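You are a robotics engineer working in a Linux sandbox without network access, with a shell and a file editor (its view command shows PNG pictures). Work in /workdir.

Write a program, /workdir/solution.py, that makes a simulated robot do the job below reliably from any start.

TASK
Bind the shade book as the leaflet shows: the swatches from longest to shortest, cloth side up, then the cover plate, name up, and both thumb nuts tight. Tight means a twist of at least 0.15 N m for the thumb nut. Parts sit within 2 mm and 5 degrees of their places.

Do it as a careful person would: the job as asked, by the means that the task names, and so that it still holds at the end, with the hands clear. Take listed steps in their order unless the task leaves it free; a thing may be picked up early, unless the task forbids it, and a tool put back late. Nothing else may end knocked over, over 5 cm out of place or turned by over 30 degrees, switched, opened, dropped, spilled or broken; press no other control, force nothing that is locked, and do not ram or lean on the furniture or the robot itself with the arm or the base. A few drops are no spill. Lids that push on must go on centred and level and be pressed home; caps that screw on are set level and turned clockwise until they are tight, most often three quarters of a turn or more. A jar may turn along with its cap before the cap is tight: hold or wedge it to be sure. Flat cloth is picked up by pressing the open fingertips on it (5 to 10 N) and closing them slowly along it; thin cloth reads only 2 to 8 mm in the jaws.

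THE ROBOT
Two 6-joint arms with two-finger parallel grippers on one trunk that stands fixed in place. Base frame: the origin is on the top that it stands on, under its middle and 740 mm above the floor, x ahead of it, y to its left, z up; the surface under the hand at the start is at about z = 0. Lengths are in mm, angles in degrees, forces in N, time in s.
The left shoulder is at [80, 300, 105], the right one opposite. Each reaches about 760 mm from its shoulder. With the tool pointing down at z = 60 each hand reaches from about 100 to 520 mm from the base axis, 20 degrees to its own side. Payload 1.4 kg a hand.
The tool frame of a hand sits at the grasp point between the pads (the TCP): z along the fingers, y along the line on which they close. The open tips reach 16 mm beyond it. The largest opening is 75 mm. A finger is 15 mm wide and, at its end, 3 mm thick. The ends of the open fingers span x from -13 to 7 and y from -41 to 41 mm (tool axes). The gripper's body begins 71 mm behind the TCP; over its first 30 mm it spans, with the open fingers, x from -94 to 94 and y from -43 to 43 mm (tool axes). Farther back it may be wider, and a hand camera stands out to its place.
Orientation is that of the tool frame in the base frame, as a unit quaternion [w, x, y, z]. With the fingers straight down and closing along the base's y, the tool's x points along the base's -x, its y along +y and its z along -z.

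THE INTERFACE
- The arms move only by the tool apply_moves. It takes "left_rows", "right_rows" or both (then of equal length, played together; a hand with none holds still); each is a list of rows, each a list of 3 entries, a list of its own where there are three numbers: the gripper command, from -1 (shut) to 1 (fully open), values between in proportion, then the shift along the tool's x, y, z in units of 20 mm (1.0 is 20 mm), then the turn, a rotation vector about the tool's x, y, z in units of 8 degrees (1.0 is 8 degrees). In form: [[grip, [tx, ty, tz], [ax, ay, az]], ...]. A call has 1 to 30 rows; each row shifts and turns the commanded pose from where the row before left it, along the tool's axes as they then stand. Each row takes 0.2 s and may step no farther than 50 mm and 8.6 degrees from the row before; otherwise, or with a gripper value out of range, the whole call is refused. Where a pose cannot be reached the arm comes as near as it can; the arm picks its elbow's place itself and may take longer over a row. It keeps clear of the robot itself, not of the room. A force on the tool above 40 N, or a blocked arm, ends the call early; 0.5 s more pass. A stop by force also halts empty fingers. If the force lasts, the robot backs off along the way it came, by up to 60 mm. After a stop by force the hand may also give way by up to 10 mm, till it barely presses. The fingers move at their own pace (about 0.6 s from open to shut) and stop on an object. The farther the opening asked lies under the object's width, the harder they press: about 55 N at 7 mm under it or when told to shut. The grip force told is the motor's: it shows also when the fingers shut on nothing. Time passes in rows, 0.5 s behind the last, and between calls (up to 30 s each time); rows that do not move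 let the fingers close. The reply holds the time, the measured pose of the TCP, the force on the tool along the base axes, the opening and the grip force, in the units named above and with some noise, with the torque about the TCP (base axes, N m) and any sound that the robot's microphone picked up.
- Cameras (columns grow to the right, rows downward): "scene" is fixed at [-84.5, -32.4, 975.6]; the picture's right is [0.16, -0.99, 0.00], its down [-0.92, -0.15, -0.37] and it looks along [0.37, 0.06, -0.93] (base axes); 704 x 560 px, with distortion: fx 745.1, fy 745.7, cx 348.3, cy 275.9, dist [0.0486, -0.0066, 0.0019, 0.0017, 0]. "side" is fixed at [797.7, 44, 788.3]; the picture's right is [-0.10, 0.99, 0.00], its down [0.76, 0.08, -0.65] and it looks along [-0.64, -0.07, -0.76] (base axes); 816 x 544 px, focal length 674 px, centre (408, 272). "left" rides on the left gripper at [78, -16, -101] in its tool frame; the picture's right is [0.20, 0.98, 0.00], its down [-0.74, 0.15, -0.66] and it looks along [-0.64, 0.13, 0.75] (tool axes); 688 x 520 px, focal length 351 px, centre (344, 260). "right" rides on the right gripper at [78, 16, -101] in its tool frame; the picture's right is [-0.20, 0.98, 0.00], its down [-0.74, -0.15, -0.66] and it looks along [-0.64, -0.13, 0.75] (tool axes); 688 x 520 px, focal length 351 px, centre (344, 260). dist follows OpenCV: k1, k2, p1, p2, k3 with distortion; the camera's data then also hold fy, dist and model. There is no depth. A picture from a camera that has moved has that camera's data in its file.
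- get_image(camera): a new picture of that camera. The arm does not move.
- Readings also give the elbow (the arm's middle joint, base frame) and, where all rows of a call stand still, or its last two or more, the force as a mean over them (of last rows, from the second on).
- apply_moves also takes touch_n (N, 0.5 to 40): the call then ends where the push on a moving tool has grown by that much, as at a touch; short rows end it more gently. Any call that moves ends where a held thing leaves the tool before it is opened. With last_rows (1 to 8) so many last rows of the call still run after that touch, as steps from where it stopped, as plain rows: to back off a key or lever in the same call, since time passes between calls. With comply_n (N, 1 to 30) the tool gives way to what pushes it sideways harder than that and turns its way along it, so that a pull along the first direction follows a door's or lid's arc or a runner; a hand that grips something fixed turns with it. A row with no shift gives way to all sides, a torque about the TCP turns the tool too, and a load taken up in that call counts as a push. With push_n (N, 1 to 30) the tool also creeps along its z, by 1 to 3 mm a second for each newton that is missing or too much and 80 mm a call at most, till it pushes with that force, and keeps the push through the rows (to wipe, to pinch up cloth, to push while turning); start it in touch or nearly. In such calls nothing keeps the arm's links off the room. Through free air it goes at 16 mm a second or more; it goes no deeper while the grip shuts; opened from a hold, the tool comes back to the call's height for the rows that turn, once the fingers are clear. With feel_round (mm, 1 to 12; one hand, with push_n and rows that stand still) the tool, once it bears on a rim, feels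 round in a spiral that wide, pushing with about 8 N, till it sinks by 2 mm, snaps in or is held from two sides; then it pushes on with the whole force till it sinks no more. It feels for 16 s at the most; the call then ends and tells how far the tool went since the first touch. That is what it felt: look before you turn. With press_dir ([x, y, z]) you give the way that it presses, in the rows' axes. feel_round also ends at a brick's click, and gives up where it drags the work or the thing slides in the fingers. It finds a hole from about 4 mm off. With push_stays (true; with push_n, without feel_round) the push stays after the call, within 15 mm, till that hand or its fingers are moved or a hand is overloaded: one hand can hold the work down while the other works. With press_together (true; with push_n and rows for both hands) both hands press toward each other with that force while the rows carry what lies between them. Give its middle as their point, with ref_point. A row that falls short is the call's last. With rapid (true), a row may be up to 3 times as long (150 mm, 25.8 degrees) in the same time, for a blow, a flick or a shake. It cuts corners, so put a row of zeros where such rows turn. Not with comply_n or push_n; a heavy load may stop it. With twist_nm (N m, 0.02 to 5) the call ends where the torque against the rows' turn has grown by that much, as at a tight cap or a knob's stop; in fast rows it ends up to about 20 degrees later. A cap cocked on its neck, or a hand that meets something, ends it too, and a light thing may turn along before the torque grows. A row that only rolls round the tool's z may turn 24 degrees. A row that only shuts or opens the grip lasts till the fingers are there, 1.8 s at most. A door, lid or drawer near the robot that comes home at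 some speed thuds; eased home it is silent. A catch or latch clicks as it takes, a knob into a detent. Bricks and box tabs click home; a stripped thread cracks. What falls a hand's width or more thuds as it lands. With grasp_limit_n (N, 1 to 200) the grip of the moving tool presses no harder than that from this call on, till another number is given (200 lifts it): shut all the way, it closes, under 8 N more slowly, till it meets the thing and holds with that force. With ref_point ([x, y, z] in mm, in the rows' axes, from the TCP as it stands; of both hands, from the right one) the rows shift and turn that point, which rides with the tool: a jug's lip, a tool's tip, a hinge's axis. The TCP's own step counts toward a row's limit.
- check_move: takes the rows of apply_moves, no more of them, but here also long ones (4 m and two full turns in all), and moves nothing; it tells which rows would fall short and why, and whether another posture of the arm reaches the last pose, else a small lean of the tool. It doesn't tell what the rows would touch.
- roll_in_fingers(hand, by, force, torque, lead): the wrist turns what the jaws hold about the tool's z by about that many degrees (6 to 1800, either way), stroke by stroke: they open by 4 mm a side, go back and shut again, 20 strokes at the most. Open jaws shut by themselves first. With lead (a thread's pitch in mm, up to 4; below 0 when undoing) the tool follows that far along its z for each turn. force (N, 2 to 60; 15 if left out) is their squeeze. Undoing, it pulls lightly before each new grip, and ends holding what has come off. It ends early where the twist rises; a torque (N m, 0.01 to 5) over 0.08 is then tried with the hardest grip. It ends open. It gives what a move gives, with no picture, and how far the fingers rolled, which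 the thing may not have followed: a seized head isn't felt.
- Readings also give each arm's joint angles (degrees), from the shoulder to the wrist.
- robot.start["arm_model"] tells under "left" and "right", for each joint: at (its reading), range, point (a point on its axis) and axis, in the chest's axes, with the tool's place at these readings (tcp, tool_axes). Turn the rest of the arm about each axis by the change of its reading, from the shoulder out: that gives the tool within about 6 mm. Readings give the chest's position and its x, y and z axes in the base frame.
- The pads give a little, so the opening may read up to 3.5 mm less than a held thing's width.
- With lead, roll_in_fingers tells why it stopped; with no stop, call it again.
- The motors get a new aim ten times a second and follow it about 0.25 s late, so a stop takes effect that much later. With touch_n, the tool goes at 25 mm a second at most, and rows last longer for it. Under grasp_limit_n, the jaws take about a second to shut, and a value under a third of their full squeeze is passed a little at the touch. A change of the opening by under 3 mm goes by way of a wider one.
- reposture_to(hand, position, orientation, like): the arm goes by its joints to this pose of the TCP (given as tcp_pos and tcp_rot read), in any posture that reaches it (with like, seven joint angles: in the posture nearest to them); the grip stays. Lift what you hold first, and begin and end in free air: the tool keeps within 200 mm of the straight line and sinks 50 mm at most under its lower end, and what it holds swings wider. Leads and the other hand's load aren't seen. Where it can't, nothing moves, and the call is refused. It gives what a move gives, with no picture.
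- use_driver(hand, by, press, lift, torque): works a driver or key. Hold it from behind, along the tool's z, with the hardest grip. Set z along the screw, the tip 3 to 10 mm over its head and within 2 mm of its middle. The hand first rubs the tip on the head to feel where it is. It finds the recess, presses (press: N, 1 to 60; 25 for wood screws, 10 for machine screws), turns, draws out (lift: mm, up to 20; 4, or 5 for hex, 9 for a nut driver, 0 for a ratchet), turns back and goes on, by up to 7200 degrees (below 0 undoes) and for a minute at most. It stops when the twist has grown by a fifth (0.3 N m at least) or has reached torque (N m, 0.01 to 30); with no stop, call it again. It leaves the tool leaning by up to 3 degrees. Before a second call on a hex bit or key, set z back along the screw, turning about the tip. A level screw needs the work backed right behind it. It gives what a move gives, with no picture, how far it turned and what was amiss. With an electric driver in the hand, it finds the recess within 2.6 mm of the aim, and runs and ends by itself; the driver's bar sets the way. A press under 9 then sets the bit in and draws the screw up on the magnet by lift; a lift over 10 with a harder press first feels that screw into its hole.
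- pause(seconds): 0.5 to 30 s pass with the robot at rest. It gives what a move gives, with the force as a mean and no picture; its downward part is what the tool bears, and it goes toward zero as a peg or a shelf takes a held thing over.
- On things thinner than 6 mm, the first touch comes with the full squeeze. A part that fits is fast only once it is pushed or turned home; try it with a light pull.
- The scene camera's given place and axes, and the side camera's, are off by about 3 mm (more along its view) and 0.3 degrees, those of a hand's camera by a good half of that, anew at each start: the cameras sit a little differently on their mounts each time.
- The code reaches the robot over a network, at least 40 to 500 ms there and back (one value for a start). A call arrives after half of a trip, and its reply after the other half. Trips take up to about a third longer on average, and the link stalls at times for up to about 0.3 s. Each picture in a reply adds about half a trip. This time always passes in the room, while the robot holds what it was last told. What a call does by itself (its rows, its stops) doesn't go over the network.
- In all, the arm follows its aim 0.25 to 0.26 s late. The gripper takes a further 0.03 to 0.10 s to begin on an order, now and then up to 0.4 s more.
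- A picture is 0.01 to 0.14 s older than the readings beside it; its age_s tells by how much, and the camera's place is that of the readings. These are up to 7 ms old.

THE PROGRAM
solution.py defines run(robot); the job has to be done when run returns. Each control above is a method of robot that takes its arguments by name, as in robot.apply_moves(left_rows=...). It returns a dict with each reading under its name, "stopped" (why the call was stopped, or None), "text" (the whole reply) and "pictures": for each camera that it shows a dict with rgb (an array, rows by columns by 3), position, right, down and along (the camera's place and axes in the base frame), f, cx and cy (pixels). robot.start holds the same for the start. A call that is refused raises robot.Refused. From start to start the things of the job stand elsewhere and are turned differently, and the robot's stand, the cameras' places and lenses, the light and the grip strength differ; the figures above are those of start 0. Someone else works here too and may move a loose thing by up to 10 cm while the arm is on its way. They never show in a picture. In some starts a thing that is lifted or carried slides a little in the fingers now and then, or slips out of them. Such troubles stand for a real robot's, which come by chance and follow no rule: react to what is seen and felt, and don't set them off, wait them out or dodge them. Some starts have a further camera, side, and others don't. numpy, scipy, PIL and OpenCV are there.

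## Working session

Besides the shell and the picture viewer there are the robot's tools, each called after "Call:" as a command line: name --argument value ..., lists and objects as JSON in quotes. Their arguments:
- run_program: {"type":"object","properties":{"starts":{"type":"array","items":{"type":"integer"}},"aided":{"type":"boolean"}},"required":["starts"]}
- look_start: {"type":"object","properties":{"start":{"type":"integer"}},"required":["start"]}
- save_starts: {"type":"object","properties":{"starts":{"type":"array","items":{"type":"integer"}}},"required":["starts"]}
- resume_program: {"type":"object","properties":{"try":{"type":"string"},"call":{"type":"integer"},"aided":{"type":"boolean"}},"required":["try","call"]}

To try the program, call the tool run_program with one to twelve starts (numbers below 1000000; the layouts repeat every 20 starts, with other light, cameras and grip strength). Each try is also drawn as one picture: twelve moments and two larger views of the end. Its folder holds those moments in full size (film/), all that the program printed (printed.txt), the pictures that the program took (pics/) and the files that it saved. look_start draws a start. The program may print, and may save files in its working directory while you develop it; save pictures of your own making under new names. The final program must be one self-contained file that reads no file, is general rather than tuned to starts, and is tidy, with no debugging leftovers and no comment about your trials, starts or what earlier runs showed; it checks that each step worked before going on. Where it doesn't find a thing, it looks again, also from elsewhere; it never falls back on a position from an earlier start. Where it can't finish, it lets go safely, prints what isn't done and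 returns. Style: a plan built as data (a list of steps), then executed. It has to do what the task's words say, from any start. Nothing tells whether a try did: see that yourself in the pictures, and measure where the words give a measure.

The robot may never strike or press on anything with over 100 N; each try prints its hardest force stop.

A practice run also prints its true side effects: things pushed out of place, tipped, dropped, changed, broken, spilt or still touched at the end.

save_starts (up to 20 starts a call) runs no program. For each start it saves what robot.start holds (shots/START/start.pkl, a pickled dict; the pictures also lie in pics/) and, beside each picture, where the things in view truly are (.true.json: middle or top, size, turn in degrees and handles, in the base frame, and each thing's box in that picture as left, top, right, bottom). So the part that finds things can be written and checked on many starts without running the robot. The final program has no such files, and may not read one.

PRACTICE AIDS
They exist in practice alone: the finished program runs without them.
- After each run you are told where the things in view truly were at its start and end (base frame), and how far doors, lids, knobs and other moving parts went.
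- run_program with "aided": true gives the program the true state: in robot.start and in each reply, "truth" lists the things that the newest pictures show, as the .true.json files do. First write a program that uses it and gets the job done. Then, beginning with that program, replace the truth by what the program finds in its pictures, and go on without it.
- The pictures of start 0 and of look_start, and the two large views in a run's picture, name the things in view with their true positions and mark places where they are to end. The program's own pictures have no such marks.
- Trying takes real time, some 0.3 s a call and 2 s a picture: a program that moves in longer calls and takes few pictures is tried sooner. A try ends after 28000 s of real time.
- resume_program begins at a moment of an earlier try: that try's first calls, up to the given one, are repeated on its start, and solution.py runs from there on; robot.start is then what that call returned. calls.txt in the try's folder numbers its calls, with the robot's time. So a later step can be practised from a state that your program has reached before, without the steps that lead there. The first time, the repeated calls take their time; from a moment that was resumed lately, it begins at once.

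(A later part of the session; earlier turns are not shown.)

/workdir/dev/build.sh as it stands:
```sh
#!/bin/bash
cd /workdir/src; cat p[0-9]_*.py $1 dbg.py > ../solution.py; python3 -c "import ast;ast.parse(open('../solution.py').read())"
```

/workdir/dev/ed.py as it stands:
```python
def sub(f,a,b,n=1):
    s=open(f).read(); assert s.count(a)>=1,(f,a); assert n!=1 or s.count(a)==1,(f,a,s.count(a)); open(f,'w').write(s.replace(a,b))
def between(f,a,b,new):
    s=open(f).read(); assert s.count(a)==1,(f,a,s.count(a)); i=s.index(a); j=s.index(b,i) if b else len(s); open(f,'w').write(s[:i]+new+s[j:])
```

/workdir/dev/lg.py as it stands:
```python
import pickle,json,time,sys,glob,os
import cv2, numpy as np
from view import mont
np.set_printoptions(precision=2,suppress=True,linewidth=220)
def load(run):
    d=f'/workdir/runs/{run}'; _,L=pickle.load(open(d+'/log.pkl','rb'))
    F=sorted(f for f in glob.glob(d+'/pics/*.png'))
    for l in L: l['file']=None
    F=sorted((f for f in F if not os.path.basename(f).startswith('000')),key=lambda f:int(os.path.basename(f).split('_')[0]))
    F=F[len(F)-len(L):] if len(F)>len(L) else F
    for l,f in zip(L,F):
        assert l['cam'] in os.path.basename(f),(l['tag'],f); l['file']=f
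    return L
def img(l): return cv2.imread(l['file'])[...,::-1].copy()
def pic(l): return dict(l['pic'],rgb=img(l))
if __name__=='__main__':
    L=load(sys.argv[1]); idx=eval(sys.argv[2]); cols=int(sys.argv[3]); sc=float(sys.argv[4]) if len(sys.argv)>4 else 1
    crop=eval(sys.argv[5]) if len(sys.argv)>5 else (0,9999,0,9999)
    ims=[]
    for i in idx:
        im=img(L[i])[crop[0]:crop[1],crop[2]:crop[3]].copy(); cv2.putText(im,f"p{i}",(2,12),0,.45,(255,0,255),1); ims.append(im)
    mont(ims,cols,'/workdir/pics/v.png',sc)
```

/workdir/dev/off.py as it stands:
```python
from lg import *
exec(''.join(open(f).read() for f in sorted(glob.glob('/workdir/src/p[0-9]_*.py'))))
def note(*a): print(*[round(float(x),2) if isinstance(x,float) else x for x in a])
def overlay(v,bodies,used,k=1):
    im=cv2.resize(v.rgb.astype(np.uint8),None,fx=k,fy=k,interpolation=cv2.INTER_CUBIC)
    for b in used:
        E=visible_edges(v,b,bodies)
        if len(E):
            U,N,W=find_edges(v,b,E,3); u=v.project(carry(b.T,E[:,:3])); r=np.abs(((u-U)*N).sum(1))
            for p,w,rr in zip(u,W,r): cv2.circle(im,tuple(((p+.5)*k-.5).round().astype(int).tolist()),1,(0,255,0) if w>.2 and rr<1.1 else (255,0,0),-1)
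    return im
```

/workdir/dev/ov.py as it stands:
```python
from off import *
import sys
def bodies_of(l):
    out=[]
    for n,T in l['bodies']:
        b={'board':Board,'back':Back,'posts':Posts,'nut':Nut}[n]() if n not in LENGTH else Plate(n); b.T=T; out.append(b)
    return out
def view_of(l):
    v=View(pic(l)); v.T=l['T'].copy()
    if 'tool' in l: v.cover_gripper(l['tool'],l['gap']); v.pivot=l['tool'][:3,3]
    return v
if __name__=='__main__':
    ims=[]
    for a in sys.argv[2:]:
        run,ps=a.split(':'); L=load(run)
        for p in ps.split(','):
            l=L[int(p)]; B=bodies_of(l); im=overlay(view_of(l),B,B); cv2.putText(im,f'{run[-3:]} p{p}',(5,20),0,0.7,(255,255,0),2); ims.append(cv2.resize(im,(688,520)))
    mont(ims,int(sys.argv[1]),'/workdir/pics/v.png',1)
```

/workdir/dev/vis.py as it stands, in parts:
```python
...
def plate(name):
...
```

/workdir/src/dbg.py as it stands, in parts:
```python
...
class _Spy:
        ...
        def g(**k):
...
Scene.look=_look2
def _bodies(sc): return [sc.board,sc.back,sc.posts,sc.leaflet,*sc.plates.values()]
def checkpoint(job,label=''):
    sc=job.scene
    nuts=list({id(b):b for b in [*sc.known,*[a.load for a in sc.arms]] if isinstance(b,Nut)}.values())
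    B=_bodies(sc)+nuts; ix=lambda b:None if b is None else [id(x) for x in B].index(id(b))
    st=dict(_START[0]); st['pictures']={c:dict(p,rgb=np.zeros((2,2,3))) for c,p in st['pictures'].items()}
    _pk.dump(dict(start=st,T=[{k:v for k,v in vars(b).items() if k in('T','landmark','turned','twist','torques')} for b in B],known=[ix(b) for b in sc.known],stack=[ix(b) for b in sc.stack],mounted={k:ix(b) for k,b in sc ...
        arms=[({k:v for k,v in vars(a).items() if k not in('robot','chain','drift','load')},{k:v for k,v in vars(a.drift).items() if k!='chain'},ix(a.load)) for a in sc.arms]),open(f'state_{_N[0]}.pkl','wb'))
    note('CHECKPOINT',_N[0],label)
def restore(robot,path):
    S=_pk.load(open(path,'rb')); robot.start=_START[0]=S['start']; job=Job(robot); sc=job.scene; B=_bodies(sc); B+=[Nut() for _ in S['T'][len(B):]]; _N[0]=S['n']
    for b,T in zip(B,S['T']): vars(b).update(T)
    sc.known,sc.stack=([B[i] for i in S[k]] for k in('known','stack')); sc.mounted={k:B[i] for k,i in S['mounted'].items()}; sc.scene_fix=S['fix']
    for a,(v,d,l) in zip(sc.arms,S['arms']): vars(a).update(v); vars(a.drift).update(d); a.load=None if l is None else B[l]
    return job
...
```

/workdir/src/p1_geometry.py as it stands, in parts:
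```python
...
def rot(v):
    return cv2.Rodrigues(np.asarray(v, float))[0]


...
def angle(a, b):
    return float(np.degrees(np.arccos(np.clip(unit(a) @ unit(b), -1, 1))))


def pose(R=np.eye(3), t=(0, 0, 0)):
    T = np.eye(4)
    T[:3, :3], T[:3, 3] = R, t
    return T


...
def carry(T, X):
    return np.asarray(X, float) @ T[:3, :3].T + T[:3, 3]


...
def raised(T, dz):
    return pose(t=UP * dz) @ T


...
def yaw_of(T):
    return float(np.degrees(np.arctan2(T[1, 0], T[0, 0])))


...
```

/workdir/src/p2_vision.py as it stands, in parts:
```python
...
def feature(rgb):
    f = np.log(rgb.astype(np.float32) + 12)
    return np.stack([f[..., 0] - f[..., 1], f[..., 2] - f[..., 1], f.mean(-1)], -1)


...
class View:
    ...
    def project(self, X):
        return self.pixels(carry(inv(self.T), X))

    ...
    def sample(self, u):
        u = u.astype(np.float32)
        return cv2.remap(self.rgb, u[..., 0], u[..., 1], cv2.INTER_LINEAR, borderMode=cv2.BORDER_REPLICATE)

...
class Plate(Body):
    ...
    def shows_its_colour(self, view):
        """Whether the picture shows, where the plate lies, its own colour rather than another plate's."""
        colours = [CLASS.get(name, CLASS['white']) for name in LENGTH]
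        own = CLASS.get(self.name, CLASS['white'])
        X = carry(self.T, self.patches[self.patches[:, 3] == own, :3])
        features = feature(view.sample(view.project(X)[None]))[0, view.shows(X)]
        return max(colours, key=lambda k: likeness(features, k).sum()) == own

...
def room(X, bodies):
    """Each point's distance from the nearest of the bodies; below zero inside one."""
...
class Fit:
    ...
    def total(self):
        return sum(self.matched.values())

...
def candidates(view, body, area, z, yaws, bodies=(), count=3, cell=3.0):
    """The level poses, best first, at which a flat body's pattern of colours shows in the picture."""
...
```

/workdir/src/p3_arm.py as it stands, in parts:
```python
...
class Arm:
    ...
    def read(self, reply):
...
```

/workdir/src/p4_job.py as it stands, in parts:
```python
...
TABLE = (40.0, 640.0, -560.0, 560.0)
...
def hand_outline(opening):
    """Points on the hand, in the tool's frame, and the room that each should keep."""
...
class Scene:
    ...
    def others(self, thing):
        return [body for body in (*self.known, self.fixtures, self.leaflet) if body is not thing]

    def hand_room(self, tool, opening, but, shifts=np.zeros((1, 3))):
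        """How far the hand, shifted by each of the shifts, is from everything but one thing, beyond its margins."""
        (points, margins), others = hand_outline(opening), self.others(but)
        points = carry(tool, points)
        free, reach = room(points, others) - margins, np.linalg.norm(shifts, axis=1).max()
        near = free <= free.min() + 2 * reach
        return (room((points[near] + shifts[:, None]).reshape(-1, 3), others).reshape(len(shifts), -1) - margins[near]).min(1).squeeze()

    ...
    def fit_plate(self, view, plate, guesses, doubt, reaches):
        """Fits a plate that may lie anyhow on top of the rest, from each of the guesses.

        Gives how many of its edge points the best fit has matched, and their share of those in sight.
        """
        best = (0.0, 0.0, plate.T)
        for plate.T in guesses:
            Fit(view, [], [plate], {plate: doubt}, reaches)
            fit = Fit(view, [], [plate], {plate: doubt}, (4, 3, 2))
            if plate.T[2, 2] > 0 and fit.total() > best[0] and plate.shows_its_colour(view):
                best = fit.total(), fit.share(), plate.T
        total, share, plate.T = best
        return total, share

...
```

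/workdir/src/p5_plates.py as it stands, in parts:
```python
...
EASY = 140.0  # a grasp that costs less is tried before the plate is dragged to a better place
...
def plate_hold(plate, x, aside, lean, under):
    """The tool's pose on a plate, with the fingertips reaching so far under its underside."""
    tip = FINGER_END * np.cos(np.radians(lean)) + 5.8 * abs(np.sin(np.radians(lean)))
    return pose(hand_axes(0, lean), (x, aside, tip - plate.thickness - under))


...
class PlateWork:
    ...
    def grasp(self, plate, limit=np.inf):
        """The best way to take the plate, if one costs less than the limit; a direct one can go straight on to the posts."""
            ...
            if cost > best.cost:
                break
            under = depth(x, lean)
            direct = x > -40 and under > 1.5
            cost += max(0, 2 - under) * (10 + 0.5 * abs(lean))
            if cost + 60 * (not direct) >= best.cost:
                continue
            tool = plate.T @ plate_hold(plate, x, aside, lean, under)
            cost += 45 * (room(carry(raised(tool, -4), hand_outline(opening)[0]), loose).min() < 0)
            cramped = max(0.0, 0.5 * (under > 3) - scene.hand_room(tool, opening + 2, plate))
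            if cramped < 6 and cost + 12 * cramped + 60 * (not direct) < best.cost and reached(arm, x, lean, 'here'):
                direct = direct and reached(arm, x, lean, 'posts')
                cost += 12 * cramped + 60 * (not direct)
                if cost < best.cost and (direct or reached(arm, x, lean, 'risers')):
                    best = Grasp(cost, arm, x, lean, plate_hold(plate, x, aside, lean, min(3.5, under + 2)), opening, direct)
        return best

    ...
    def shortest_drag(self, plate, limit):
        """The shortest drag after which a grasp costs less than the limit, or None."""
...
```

View /workdir/runs/027_start125/film.png

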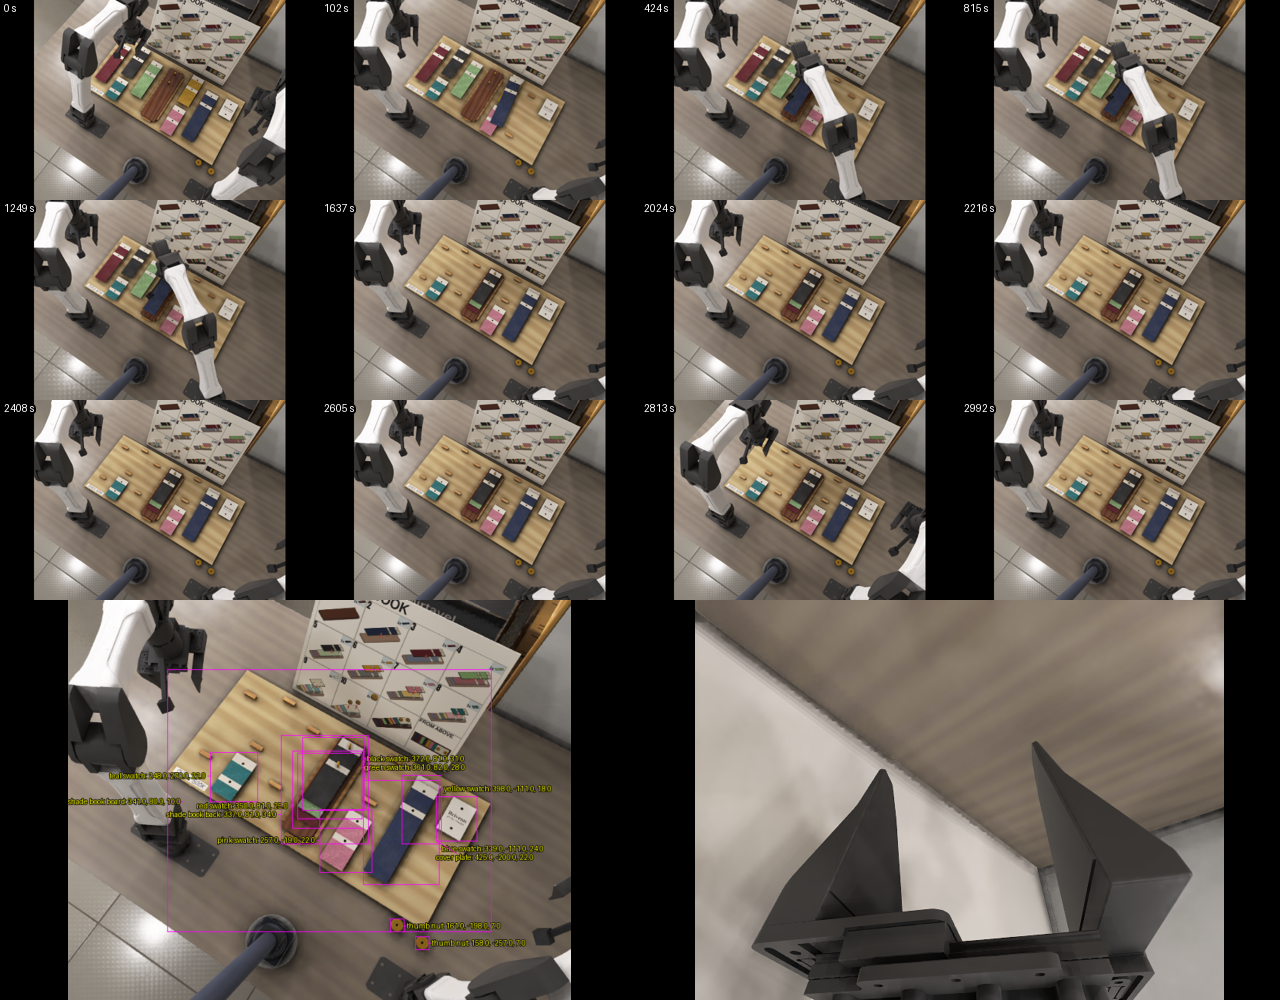

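```bash
cd /workdir/runs/027_start127; grep -v "CHECK " out.txt | awk '/DROP cover/{f=1} f' | head -24 | cut -c1-200; cd ../027_start128;  grep -v "CHECK " out.txt | awk '/DROP green/{f=1} f' | head -36 | cut -c1-200; cd ../027_start129;  grep -v "CHECK " out.txt | awk '/DROP teal/{f=1} /DROP cover/{f=0} f' | grep -v "look\|hover\|easing" | cut -c1-200
```

```text
[375|p67|673s] DROP cover 16 17 [399.59  24.64  85.49]
[376|p67|674s] TROUBLE bind ('cover',) dropped on purpose
[379|p67|682s] CHECKPOINT 379 clear
[384|p69|689s] resync right [ 0.63  0.95 -2.26  0.39 -0.47 -0.84]
[392|p72|707s]   look r UNSURE [ 138.7 -400.2   67.3] d [ 0.1 -0.7 -0. ] [-0.1  0.  -0. ] sd [1.18 0.71 1.15] boa2/12
[395|p73|714s]   look r  [ 221.9 -405.7  163.8] d [-0.   0.7 -0.1] [ 0.1 -0.1 -0. ] sd [0.95 0.76 0.96] boa61/62
[398|p74|721s]   look r  [ 405.9 -406.5  160.3] d [ 0.2 -0.4  0. ] [ 0.  -0.  -0.1] sd [0.94 0.68 0.96] boa23/23
[401|p75|728s]   look r  [ 245.8 -291.6  163.7] d [-0.1  0.6  0. ] [ 0.2 -0.   0. ] sd [0.42 0.34 0.49] boa199/212
[401|p75|728s] spot cover [480.33 -15.    35.21] [-19.44  27.47 -68.72] -20
[404|p76|736s]   look r  [441.8 -26.1 105.2] d [-0.6  0.1  0. ] [-0.2  0.   0. ] sd [0.12 0.22 0.17] boa142/169 pos43/50 tea44/66
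[404|p76|736s] inspect 0.22 [487.14  -9.9   31.18] [-46.43  40.47 -62.79]
[407|p77|744s]   look r  [437.8  12.1 103.1] d [-0.9  0.8 -0.2] [ 0.2 -0.   0.1] sd [0.17 0.11 0.2 ] boa155/167 pos25/25 tea25/47
[407|p77|744s] inspect 0.98 [488.65  -9.88  34.14] [-22.9   32.53 -67.93]
[407|p77|744s] TROUBLE bind ('cover',) no hand can get at the cover plate
[408|p77|750s] CHECKPOINT 408 clear
[420|p82|774s]   look r UNSURE [ 138.  -400.3   67.3] d [ 0. -0. -0.] [-0.  0. -0.] sd [1.07 0.69 1.01] boa1/11
[423|p83|782s]   look r  [ 224.3 -406.2  164.3] d [-0.3  1.5 -0.3] [0.2 0.  0.1] sd [0.86 0.69 0.91] boa58/63
[426|p84|789s]   look r  [ 407.5 -407.1  162.8] d [0.  0.5 0.1] [ 0.1 -0.   0. ] sd [0.87 0.66 0.93] boa22/22
[429|p85|796s]   look r  [ 245.8 -290.6  164.8] d [0.1 0.2 0.1] [ 0.1 -0.   0.1] sd [0.45 0.34 0.52] boa197/212
[429|p85|796s] spot cover [485.55  -8.46  32.1 ] [-21.88  26.29 -77.68] -9
[430|p85|800s] resync right [-0.19  1.11 -2.16  0.03 -0.03 -0.05]
[433|p85|808s] resync left [ 0.64 -0.9   0.29 -0.39 -0.    0.3 ]
[437|p86|814s]   look l  [449.9  30.7 102.5] d [-0.7  0.2 -0.6] [ 0.1 -0.  -0.1] sd [0.36 0.27 0.44] boa146/157 pos22/25 tea25/40
[437|p86|814s] inspect 0.7 [493.13  -3.78  30.27] [-37.09  41.18 -73.63]
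[102|p18|208s] DROP green 8 10 [398.27  84.88  92.02]
[103|p18|209s] TROUBLE bind ('green',) dropped on purpose
[106|p18|215s] CHECKPOINT 106 clear
[107|p19|215s] spot green [414.53 120.23  26.78] [-29.87   0.34   0.13] 3
[110|p20|225s]   look l  [352.8 130.1 102.5] d [-0.2 -0.5  0.2] [ 0.1 -0.1 -0.1] sd [0.15 0.13 0.1 ] boa56/58 pos44/50 bla88/99 yel54/56 pin40/42 red43/59
[110|p20|225s] inspect 0.98 [413.16 120.92  28.93] [-30.8    0.31  -0.18]
[110|p20|225s] grasp 125.85 left -8.0 0 [-8.  -2.5 10.7] 66 False tilt 30.81
[111|p20|232s] resync left [ 0.03 -0.24 -0.79  0.26 -0.42  0.08]
[115|p21|238s]   look l  [405.2 125.2  64.8] d [0.3 0.9 0.2] [ 0.2 -0.4 -0.1] sd [0.2  0.25 0.29] boa75/80 pos37/50 yel113/121 cov16/16 red22/35
[115|p21|238s] hover [ 4.25 -2.56  0.02] 26.04 [ 0.31 -0.16 -0.1 ]
[118|p22|243s]   look l  [407.1 125.2  61.7] d [0.2 0.6 0.1] [ 0.1 -0.1  0.1] sd [0.2  0.24 0.27] boa76/79 pos41/50 yel111/120 cov23/23 red20/33
[118|p22|243s] hover [ 1.64 -2.39 -0.01] 23.39 [-0.53 -3.43  0.04]
[124|p23|250s]   look l  [408.2 122.6  63.7] d [-0.5 -0.3  0. ] [ 0.  -0.1 -0.1] sd [0.19 0.22 0.25] boa73/79 pos41/50 yel110/119 cov29/29 red24/38
[124|p23|250s] hover [0.72 0.57 0.07] 25.33 [-1.72 -3.76 -0.31]
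[131|p23|262s] easing 9 [ 0.18 -2.34  4.16] 65.2
[135|p23|266s] easing 5 [ 0.09 -1.54  2.28] 61.1
[139|p23|270s] easing 2 [ 0.25 -1.04  1.86] 57.6
[142|p23|273s] closing [ 0.45 -0.82  2.12]
[144|p23|276s] TROUBLE bind ('green',) the fingers missed the green plate
[145|p23|280s] CHECKPOINT 145 clear
[150|p25|290s] resync right [ 0.25  1.2  -1.68  0.6  -0.25 -0.74]
[158|p28|311s]   look r UNSURE [ 137.  -399.7   67.1] d [-0.   1.2 -0. ] [ 0.1 -0.1 -0. ] sd [2.01 1.28 1.44] boa9/11
[161|p29|320s]   look r UNSURE [ 221.7 -406.1  164.5] d [-0. -0.  0.] [-0.  0. -0.] sd [2.26 2.19 1.61] 
[164|p30|328s]   look r UNSURE [ 406.4 -406.8  161. ] d [0.3 0.2 0.3] [ 0. -0. -0.] sd [1.62 2.03 1.33] boa3/9
[167|p31|337s]   look r  [ 245.3 -291.1  164.9] d [0.6 0.7 0.8] [ 0.3 -0.1 -0.1] sd [0.81 0.33 0.65] boa88/90 yel106/114 cov9/9
[170|p32|348s]   look r  [ 141.1 -173.5   67.7] d [ 1.8  1.2 -0.1] [ 0.1 -0.1 -0.2] sd [0.31 0.39 0.67] boa72/72
[173|p33|356s]   look r  [134.8 -73.6 162.3] d [-0.1 -0.5 -1.8] [-0.5 -0.1 -0.1] sd [0.16 0.19 0.34] boa233/280 bla104/117 yel140/151 pin128/128 tea121/129 blu18/23 red43/51
[176|p34|365s]   look r  [ 284.2 -136.2  163.1] d [ 0.4  0.1 -0. ] [ 0.  -0.1 -0. ] sd [0.22 0.16 0.16] boa109/126 bla36/43 yel138/142 pin117/118 cov77/77 blu5/17 red60/76
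[179|p35|373s]   look r  [ 428.2 -173.3  158.8] d [0.3 1.3 0.6] [ 0.  -0.2  0.2] sd [0.36 0.27 0.26] boa93/95 yel115/116 cov53/53 red11/12
[180|p35|379s] resync right [-0.36 -2.    1.35 -0.96  0.08  0.56]
[184|p36|387s]   look l  [129.7 417.8  68.1] d [-0.1  1.9  0.4] [0.  0.  0.1] sd [0.82 0.57 0.93] boa28/43
[187|p37|396s]   look l  [223.2 405.8 162.2] d [ 0.8  0.3 -1. ] [-0.2 -0.   0.1] sd [0.29 0.51 0.52] boa88/101 bla91/100
[190|p38|404s]   look l  [407.2 406.  162.7] d [ 0.4  0.2 -0.4] [-0.1 -0.1  0.1] sd [0.48 0.47 0.44] boa70/70 bla42/45
[193|p39|413s]   look l  [246.7 291.8 161.5] d [ 0.8  0.7 -0.2] [-0.   0.   0.1] sd [0.16 0.17 0.21] boa111/148 pos46/50 bla152/169 yel42/48 tea89/92 red80/108
[196|p40|423s]   look l  [139.9 174.7  65.5] d [ 0.6 -0.6 -0.4] [-0.2 -0.2  0.1] sd [0.18 0.29 0.43] boa45/45 bla18/24 tea94/112
[199|p41|432s]   look l  [136.   71.3 160.9] d [-0.6 -0.1 -0.7] [ 0.3 -0.2  0.1] sd [0.17 0.28 0.36] boa131/148 pos49/50 yel115/128 pin98/106 cov23/23 blu12/23 red101/152
[304|p51|536s] DROP teal 1 1 [405.64 -13.71  78.23]
[305|p51|537s] TROUBLE bind ('teal',) dropped on purpose
[308|p51|544s] CHECKPOINT 308 clear
[309|p52|544s] spot teal [396.57  42.95  22.81] [-9.59  1.51 -2.11] 10
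[312|p53|554s] inspect 0.97 [396.96  42.45  20.87] [-12.86  -0.3   -2.27]
[312|p53|554s]   drag 6 118.4 0.02 104.22
[317|p54|568s] dragged [ 11.12 -13.47   4.49]
[320|p55|575s] spot teal [396.45  43.02  22.68] [-9.17  1.78 -2.25] 10
[323|p56|585s] inspect 0.96 [396.74  42.94  20.95] [-13.11  -0.13  -2.59]
[323|p56|585s]   drag 6 118.09 0.01 99.41
[324|p56|592s] resync left [-0.4  -0.41 -0.93  0.17 -0.29 -0.21]
[326|p56|596s] resync left [-0.1   0.09 -0.93  0.37 -0.19 -0.21]
[332|p57|603s] dragged [ 10.61 -12.86   3.88]
[335|p58|610s] spot teal [396.18  43.38  23.06] [-8.6   1.9  -2.41] 10
[338|p59|621s] inspect 0.97 [396.45  43.06  20.95] [-13.    -0.13  -2.86]
[338|p59|621s]   drag 6 117.81 0.01 99.41
[344|p60|635s] dragged [ 10.75 -14.66   4.26]
[347|p61|642s] spot teal [395.97  44.34  23.8 ] [-6.47  1.77 -2.  ] 9
[350|p62|652s] inspect 0.99 [396.47  43.22  20.97] [-12.82  -0.19  -3.19]
[350|p62|652s]   drag 6 117.48 0.01 99.4
[351|p62|660s] resync left [ 0.03 -0.87  0.86 -0.28 -0.15 -0.08]
[353|p62|664s] resync left [ 0.03 -0.07 -0.84  0.12 -0.05  0.12]
[358|p63|671s] dragged [ 12.45 -15.39   4.5 ]
[361|p64|678s] spot teal [395.77  44.53  24.12] [-5.82  1.86 -2.08] 9
[364|p65|688s] inspect 0.98 [396.41  43.47  21.05] [-13.17  -0.02  -3.4 ]
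[364|p65|688s] grasp 168.61 left -32.0 14 [-32.     0.    12.67] 75.0 False tilt 13.17
[389|p68|722s] closing [  2.42 -13.59   8.79]
[390|p68|723s] TROUBLE bind ('teal',) the fingers missed the teal plate
[391|p68|728s] CHECKPOINT 391 clear
[392|p69|728s] spot teal [396.09  42.92  22.76] [-8.27  1.43 -2.33] 9
[395|p70|739s] inspect 0.98 [396.75  43.6   20.29] [-12.66  -0.41  -3.07]
[395|p70|739s]   drag 6 117.61 0.0 99.85
[400|p71|752s] dragged [ 11.28 -10.92   3.07]
[403|p72|760s] spot teal [395.9   45.11  23.19] [-14.38   4.17  -0.96] 24
[406|p73|770s] inspect 0.99 [396.7   46.21  19.77] [-12.47  -0.15  -0.77]
[406|p73|770s] grasp 152.45 left -8.0 0 [-8.   2.5 11.7] 66 False tilt 12.47
[441|p78|812s] closing [-0.41 -1.08  1.91]
[443|p78|816s] TROUBLE bind ('teal',) the fingers missed the teal plate
[444|p78|821s] CHECKPOINT 444 clear
[445|p79|821s] spot teal [394.97  46.84  23.19] [-6.22  2.42  0.66] 9
[448|p80|831s] inspect 0.99 [396.4   47.58  17.72] [-8.78 -0.18  0.39]
[448|p80|831s]   drag 6 90.38 0.0 111.66
[453|p81|844s] dragged [  2.37 -14.69   1.66]
[456|p82|851s] spot teal [396.24  47.33  19.68] [-6.59  2.64  0.54] 13
[459|p83|861s] inspect 0.99 [396.59  48.52  17.79] [-8.75 -0.06  0.31]
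[459|p83|861s]   drag 6 90.32 0.07 111.64
[465|p84|876s] dragged [  1.24 -14.72   1.62]
[468|p85|882s] spot teal [395.86  48.33  21.23] [-12.53   2.06  -0.3 ] 10
[471|p86|893s] inspect 0.99 [396.61  49.02  17.85] [-8.58  0.01  0.09]
[471|p86|893s]   drag 6 90.09 0.23 111.63
[476|p87|907s] dragged [  2.7  -15.98   2.12]
[479|p88|914s] spot teal [395.87  48.81  21.43] [-13.01   2.22  -0.44] 11
[480|p88|923s] resync left [-0.   -0.78  0.97 -0.86  0.02 -0.1 ]
[484|p89|928s] inspect 0.99 [396.25  50.17  18.25] [-8.4  -0.04  0.17]
[484|p89|928s]   drag 6 90.17 0.05 111.6
[489|p90|942s] dragged [  2.94 -13.41   1.69]
[492|p91|948s] spot teal [396.65  49.99  19.7 ] [-5.96  2.3   0.22] 11
[495|p92|959s] inspect 0.99 [396.98  50.97  17.78] [-8.34  0.07 -0.14]
[495|p92|959s] grasp 174.6 left -8.0 0 [-8.   2.5 11.7] 66 False tilt 8.34
[518|p95|989s] closing [-0.78 -2.87  2.29]
[526|p97|1003s] put back [-1.93  0.21 -0.72] [0.55 1.02 0.03]
[528|p97|1006s] grasp -0.78 left -8.0 17 [-8.    0.    9.25] 75.0 True tilt 0.0
[532|p98|1014s] closing [-1.08  1.4  -4.26]
[537|p99|1025s] book [-0.89  0.53  0.  ] 0.08
[538|p99|1029s] resync left [-0.28 -0.58 -1.4   0.14 -0.19 -0.09]
[542|p100|1034s] book [-0.89  0.5   0.  ] 0.08
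[545|p101|1037s] book [-0.89  0.44  0.  ] 0.07
[546|p101|1040s] in [-0.33  0.21 -6.53] [0.88 0.18 0.16]
[550|p101|1043s] down [-0.33  0.08  7.01] [-0.17 -0.87  0.14]
[554|p102|1047s] placed 0.97 [-0.17 -0.43  0.47] [-0.15  0.26  0.13]
[554|p102|1047s] TROUBLE bind ('teal',) the teal plate does not come to lie where a hand can take it to the posts
[555|p102|1052s] CHECKPOINT 555 clear
[555|p102|1052s] CHECKPOINT 555 ('bind', 'teal')
[555|p102|1052s] grasp -5.61 right -8.0 14 [-8.    0.    8.17] 75.0 True tilt 0.0
[559|p103|1061s] closing [ 0.43 -1.44 -1.22]
```

```bash
cd /workdir/dev; python3 ov.py 3 027_start127:68,75,76,77,86,69
```

```text
(no output)
```

View /workdir/pics/v.png

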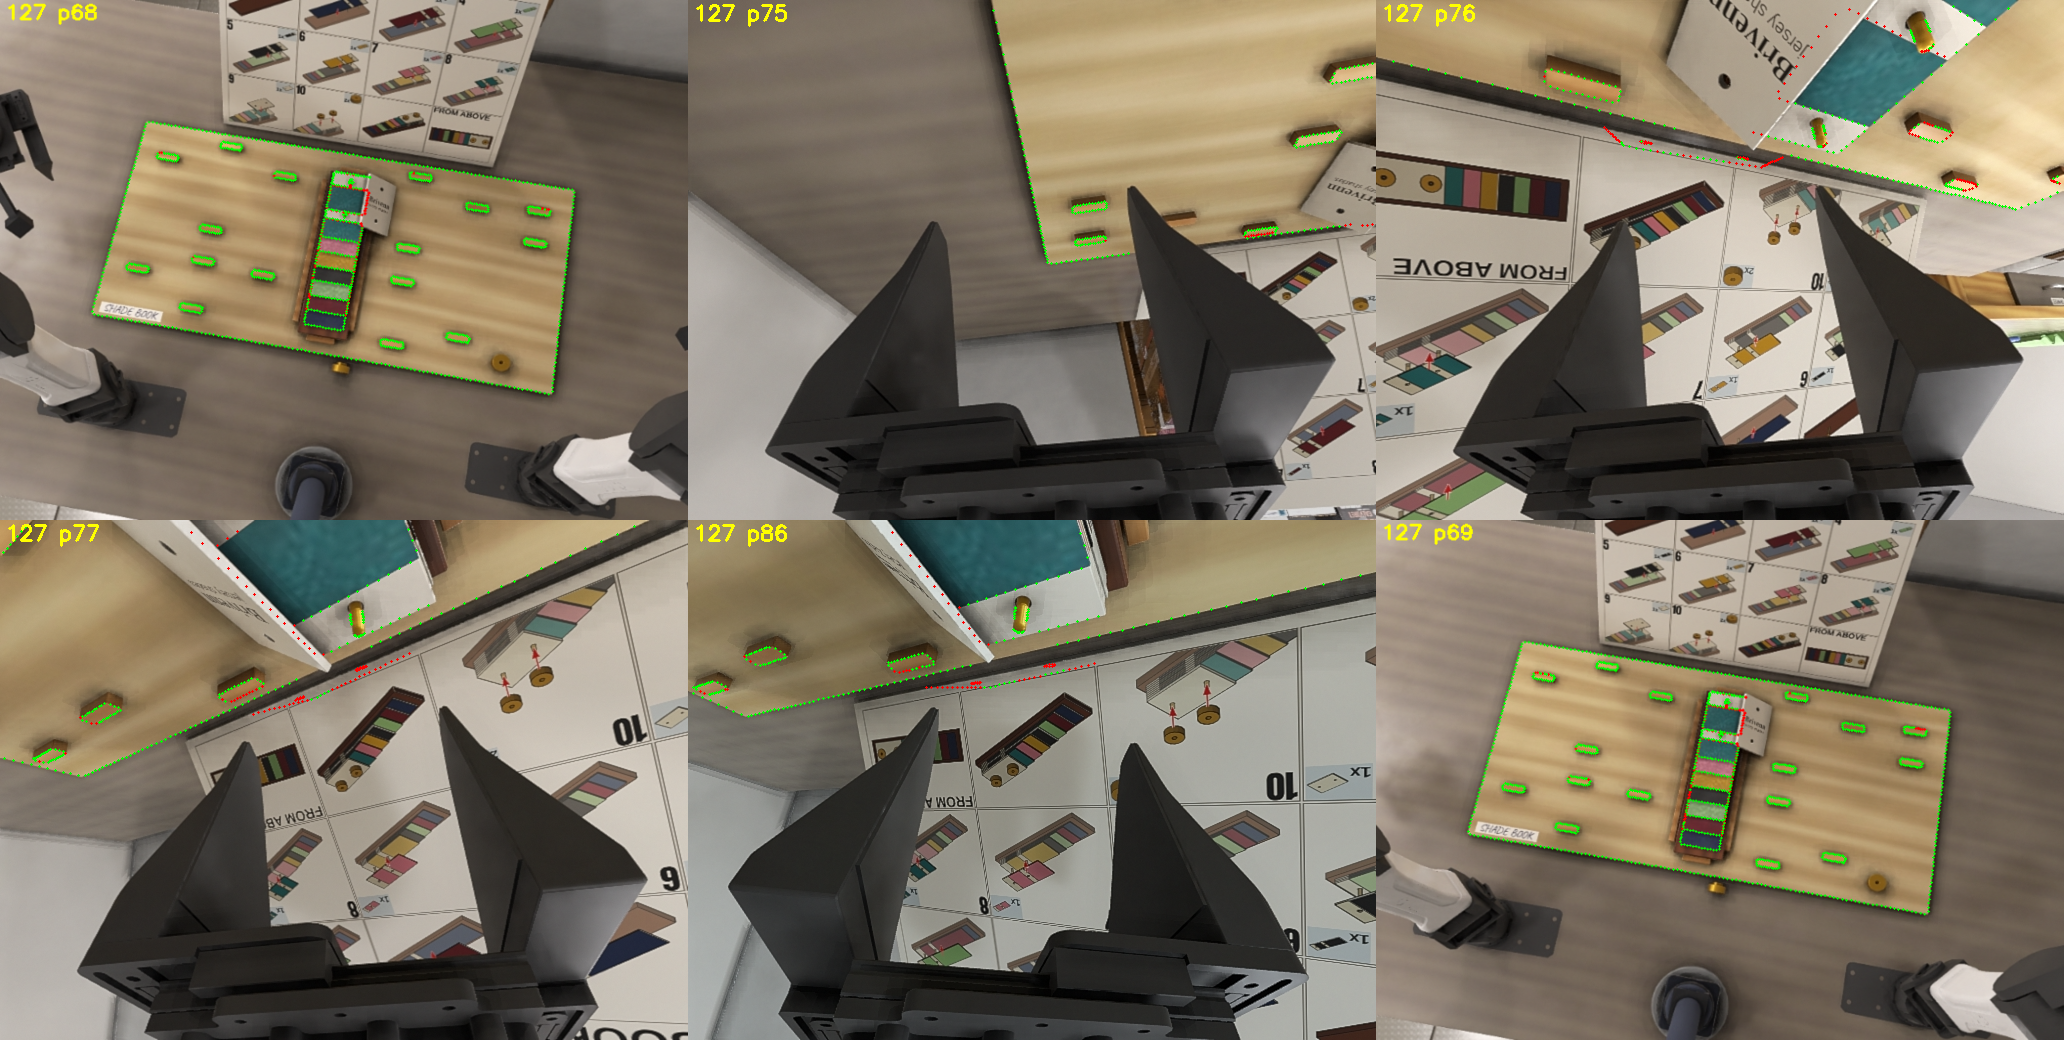

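```bash
cd /workdir/dev; cat off.py | head -30; cat > w3.py <<'E'
from ov import *
L=load('027_start127'); l=L[68]; v=view_of(l); B=bodies_of(l)
for name,X in (('cover',[416,-22,26]),('cover',[440,-22,26]),('teal white',[395,40,44]),('table',[200,-400,0]),('board',[300,-200,11])):
    u=v.project(np.array([X],float)); print(name,u,feature(v.sample(u[None]))[0,0])
p=Plate('cover'); 
for T in candidates(v,p,TABLE,28,np.arange(-84,85,6),[],4): print(T[:3,3],yaw_of(T))
E
python3 w3.py
```

```text
from lg import *
exec(''.join(open(f).read() for f in sorted(glob.glob('/workdir/src/p[0-9]_*.py'))))
def note(*a): print(*[round(float(x),2) if isinstance(x,float) else x for x in a])
def overlay(v,bodies,used,k=1):
    im=cv2.resize(v.rgb.astype(np.uint8),None,fx=k,fy=k,interpolation=cv2.INTER_CUBIC)
    for b in used:
        E=visible_edges(v,b,bodies)
        if len(E):
            U,N,W=find_edges(v,b,E,3); u=v.project(carry(b.T,E[:,:3])); r=np.abs(((u-U)*N).sum(1))
            for p,w,rr in zip(u,W,r): cv2.circle(im,tuple(((p+.5)*k-.5).round().astype(int).tolist()),1,(0,255,0) if w>.2 and rr<1.1 else (255,0,0),-1)
    return im
cover [[389.74 218.35]] [ 0.11 -0.16  4.58]
cover [[392.5  202.84]] [ 0.09 -0.12  4.91]
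teal white [[344.74 220.67]] [-0.55 -0.    4.43]
table [[635.84 419.28]] [ 0.11 -0.13  4.68]
board [[500.31 320.38]] [ 0.14 -0.3   5.1 ]
[  76. -356.   28.] 59.99999999999999
[  94. -368.   28.] -72.0
[  88. -383.   28.] 12.0
[  88. -353.   28.] -36.0
```

```bash
cd /workdir/runs; for d in 0[01]*_start* 021_* 026_*; do [ -f $d/out.txt ] && ! grep -q DROP $d/out.txt && grep -v "CHECK " $d/out.txt | awk -v d=$d '/TROUBLE bind.*(left the tool|slipped)/{t=$0; sub(/.*bind /,"",t); t=substr(t,1,32); p=1} p&&/inspect/{s=$0; sub(/.*inspect/,"",s); print d,t,s; p=0}'; done | cut -c1-150
```

```text
017_start60 ('green',) stopped in row 9 (lef  0.99 142.19 [372.93 129.5   24.16] [-0.08  0.39  0.03]
018_start86 ('blue',) stopped in row 10 (rig  0.91 140.77 [ 423.36 -208.54   23.16] [-0.09 -0.23  0.32]
018_start90 ('blue',) stopped in row 22 (rig  0.53 69.0 [185.33  77.66  17.65] [-17.73   2.13 178.86]
021_start100 ('red',) stopped in row 9 (left   1.0 [373.44 314.72  23.04] [ 0.08 -0.05  0.23]
021_start102 ('green',) stopped in row 9 (lef  1.0 [420.67 179.58  23.37] [-0.11  0.14 -0.54]
021_start107 ('green',) stopped in row 9 (lef  1.0 [420.38 130.78  23.86] [-0.08  0.31 -0.79]
026_start116 ('yellow',) stopped in row 9 (ri  1.0 [459.59 -54.86  23.71] [-0.06 -0.02  7.37]
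026_start119 ('pink',) stopped in row 9 (left  1.0 [283.73  -6.36  22.85] [ 0.04 -0.03  3.98]
026_start121 ('blue',) stopped in row 10 (rig  0.99 [ 376.29 -210.17   22.9 ] [-0.05 -0.04 -0.72]
```

```bash
cd /workdir/src; PYTHONPATH=../dev python3 - <<'E'
from ed import *
sub('p4_job.py',"""            if plate.T[2, 2] > 0 and fit.total() > best[0] and plate.shows_its_colour(view):
""","""            facing = angle(plate.T[:3, 2], view.eye - plate.pivot) < 78
            if plate.T[2, 2] > 0 and facing and fit.total() > best[0] and plate.shows_its_colour(view):
""")
sub('p5_plates.py',"""            cost += 45 * (room(carry(raised(tool, -4), hand_outline(opening)[0]), loose).min() < 0)
""","""            lands_on_another, takes_another = (room(carry(raised(tool, -4), hand_outline(gap)[0]), loose).min() < 0
                                               for gap in (opening, plate.width - 4))
            cost += 45 if lands_on_another else 100 * takes_another
""")
E
cd ../dev; cat > w4.py <<'E'
from ov import *
import types
L=load('027_start125'); M,_=pickle.load(open('/workdir/runs/027_start125/log.pkl','rb'))
src=open('/workdir/src/dbg.py').read()
exec(src[src.index('def _bodies'):src.index('def checkpoint')]); exec(src[src.index('def restore'):src.index('_sc=Job')])
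import pickle as _pk
_START=[None];_N=[0]
class R: Refused=KeyError
job=restore(R(),'/workdir/runs/027_start125/state_39.pkl'); sc=job.scene; p=sc.plates['blue']
for t,r in (((433.14,-13.94,27.41),(-0.07,0.25,7.49)),((430.29,-26.68,27.13),(0.26,0.4,2.2)),((430,-20,26.2),(0,0,0))):
    p.T=pose(rot(np.radians(r)),t); 
    if p not in sc.known: sc.known.append(p)
    t0=time.time(); g=job.plates.grasp(p); print(g.cost,g.x,g.lean,g.opening,g.direct,g.hold[:3,3])
    if g.cost>EASY: print(job.plates.shortest_drag(p,min(g.cost-20,EASY)) is not None)
    print(time.time()-t0)
E
python3 w4.py
```

```text
91.23196910889277 -54.0 0 75.0 False [-54.    0.    8.7]
0.8763282299041748
90.97716910889277 -54.0 0 75.0 False [-54.    0.    8.7]
0.4718639850616455
96.41076910889277 -98.0 7 75.0 False [-98.    0.    9.3]
0.5311794281005859
```

```bash
cd /workdir/dev; cat >> w4.py <<'E'
print([(b.name,b.T[:3,3].round(1)) for b in sc.known])
p.T=pose(rot(np.radians((0.26,0.4,2.2))),(430.29,-26.68,27.13))
loose=[q for q in sc.others(p) if isinstance(q,Plate)]
for x in (14,-8,-32,-54,-76,-98,-120):
  for under in (2,1):
    tool=p.T@plate_hold(p,x,0,0,under); print(x,under,[round(room(carry(raised(tool,-4),hand_outline(g)[0]),loose).min(),1) for g in (75,52)], round(float(sc.hand_room(tool,57,p)),1))
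E
python3 w4.py | tail -16
```

```text
0.522026777267456
[('board', array([336.6,  84. ,  11. ])), ('back', array([410.6,  84.5,  23. ])), ('posts', array([410.6,  84.5,  23. ])), ('red', array([408.7, 364.5,  23. ])), ('green', array([409.9, 184.5,  23. ])), ('black', array([444.3, 274.7,  23. ])), ('pink', array([275.3, -16.5,  23. ])), ('teal', array([253.3, 273.4,  23. ])), ('cover', array([ 422.5, -195.5,   24. ])), ('yellow', array([446.3, -15.3,  23. ])), ('blue', array([430. , -20. ,  26.2]))]
14 2 [np.float64(-1.1), np.float64(-1.2)] -0.9
14 1 [np.float64(-0.2), np.float64(-0.2)] 0.1
-8 2 [np.float64(-1.0), np.float64(-1.1)] -0.7
-8 1 [np.float64(-0.0), np.float64(-0.1)] 0.3
-32 2 [np.float64(-0.8), np.float64(-0.9)] -0.6
-32 1 [np.float64(0.2), np.float64(0.1)] 0.4
-54 2 [np.float64(-0.7), np.float64(-0.7)] -0.4
-54 1 [np.float64(0.3), np.float64(0.3)] 0.6
-76 2 [np.float64(-0.5), np.float64(-0.6)] -0.3
-76 1 [np.float64(0.1), np.float64(0.2)] 0.7
-98 2 [np.float64(-0.4), np.float64(-0.4)] 0.7
-98 1 [np.float64(0.6), np.float64(0.6)] 1.1
-120 2 [np.float64(-0.2), np.float64(-0.3)] 0.0
-120 1 [np.float64(-0.2), np.float64(-0.1)] 1.0
```

```bash
cd /workdir/src; PYTHONPATH=../dev python3 - <<'E'
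from ed import *
sub('p5_plates.py',"hand_outline(gap)[0]), loose).min() < 0","hand_outline(gap)[0]), loose).min() < 0.7")
E
cd ../dev; python3 w4.py | head -9; ./build.sh
```

```text
110.03196910889277 -8.0 14 66 False [-8.    2.5   9.17]
1.0416138172149658
119.77716910889276 -8.0 14 75.0 False [-8.    0.    9.67]
1.1014955043792725
127.91076910889277 -98.0 14 66 False [-98.    -2.5    9.17]
0.8890414237976074
[('board', array([336.6,  84. ,  11. ])), ('back', array([410.6,  84.5,  23. ])), ('posts', array([410.6,  84.5,  23. ])), ('red', array([408.7, 364.5,  23. ])), ('green', array([409.9, 184.5,  23. ])), ('black', array([444.3, 274.7,  23. ])), ('pink', array([275.3, -16.5,  23. ])), ('teal', array([253.3, 273.4,  23. ])), ('cover', array([ 422.5, -195.5,   24. ])), ('yellow', array([446.3, -15.3,  23. ])), ('blue', array([430. , -20. ,  26.2]))]
14 2 [np.float64(-1.1), np.float64(-1.2)] -0.9
14 1 [np.float64(-0.2), np.float64(-0.2)] 0.1
```

```bash
cd /workdir/src; PYTHONPATH=../dev python3 - <<'E'
from ed import *
sub('p5_plates.py',"for gap in (opening, plate.width - 4))","for gap in (opening + 5, plate.width - 4))")
E
cd ../dev; python3 w4.py 2>&1| head -8 | cut -c1-100; ./build.sh
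```

```text
125.58074227088635 -98.0 14 66 False [-98.     0.     9.17]
1.3011279106140137
119.77716910889276 -8.0 14 75.0 False [-8.    0.    9.67]
1.2314748764038086
143.91076910889277 -8.0 14 66 False [-8.   -2.5  10.67]
  drag 6 60.0 0.0 80.74
True
4.137075662612915
```

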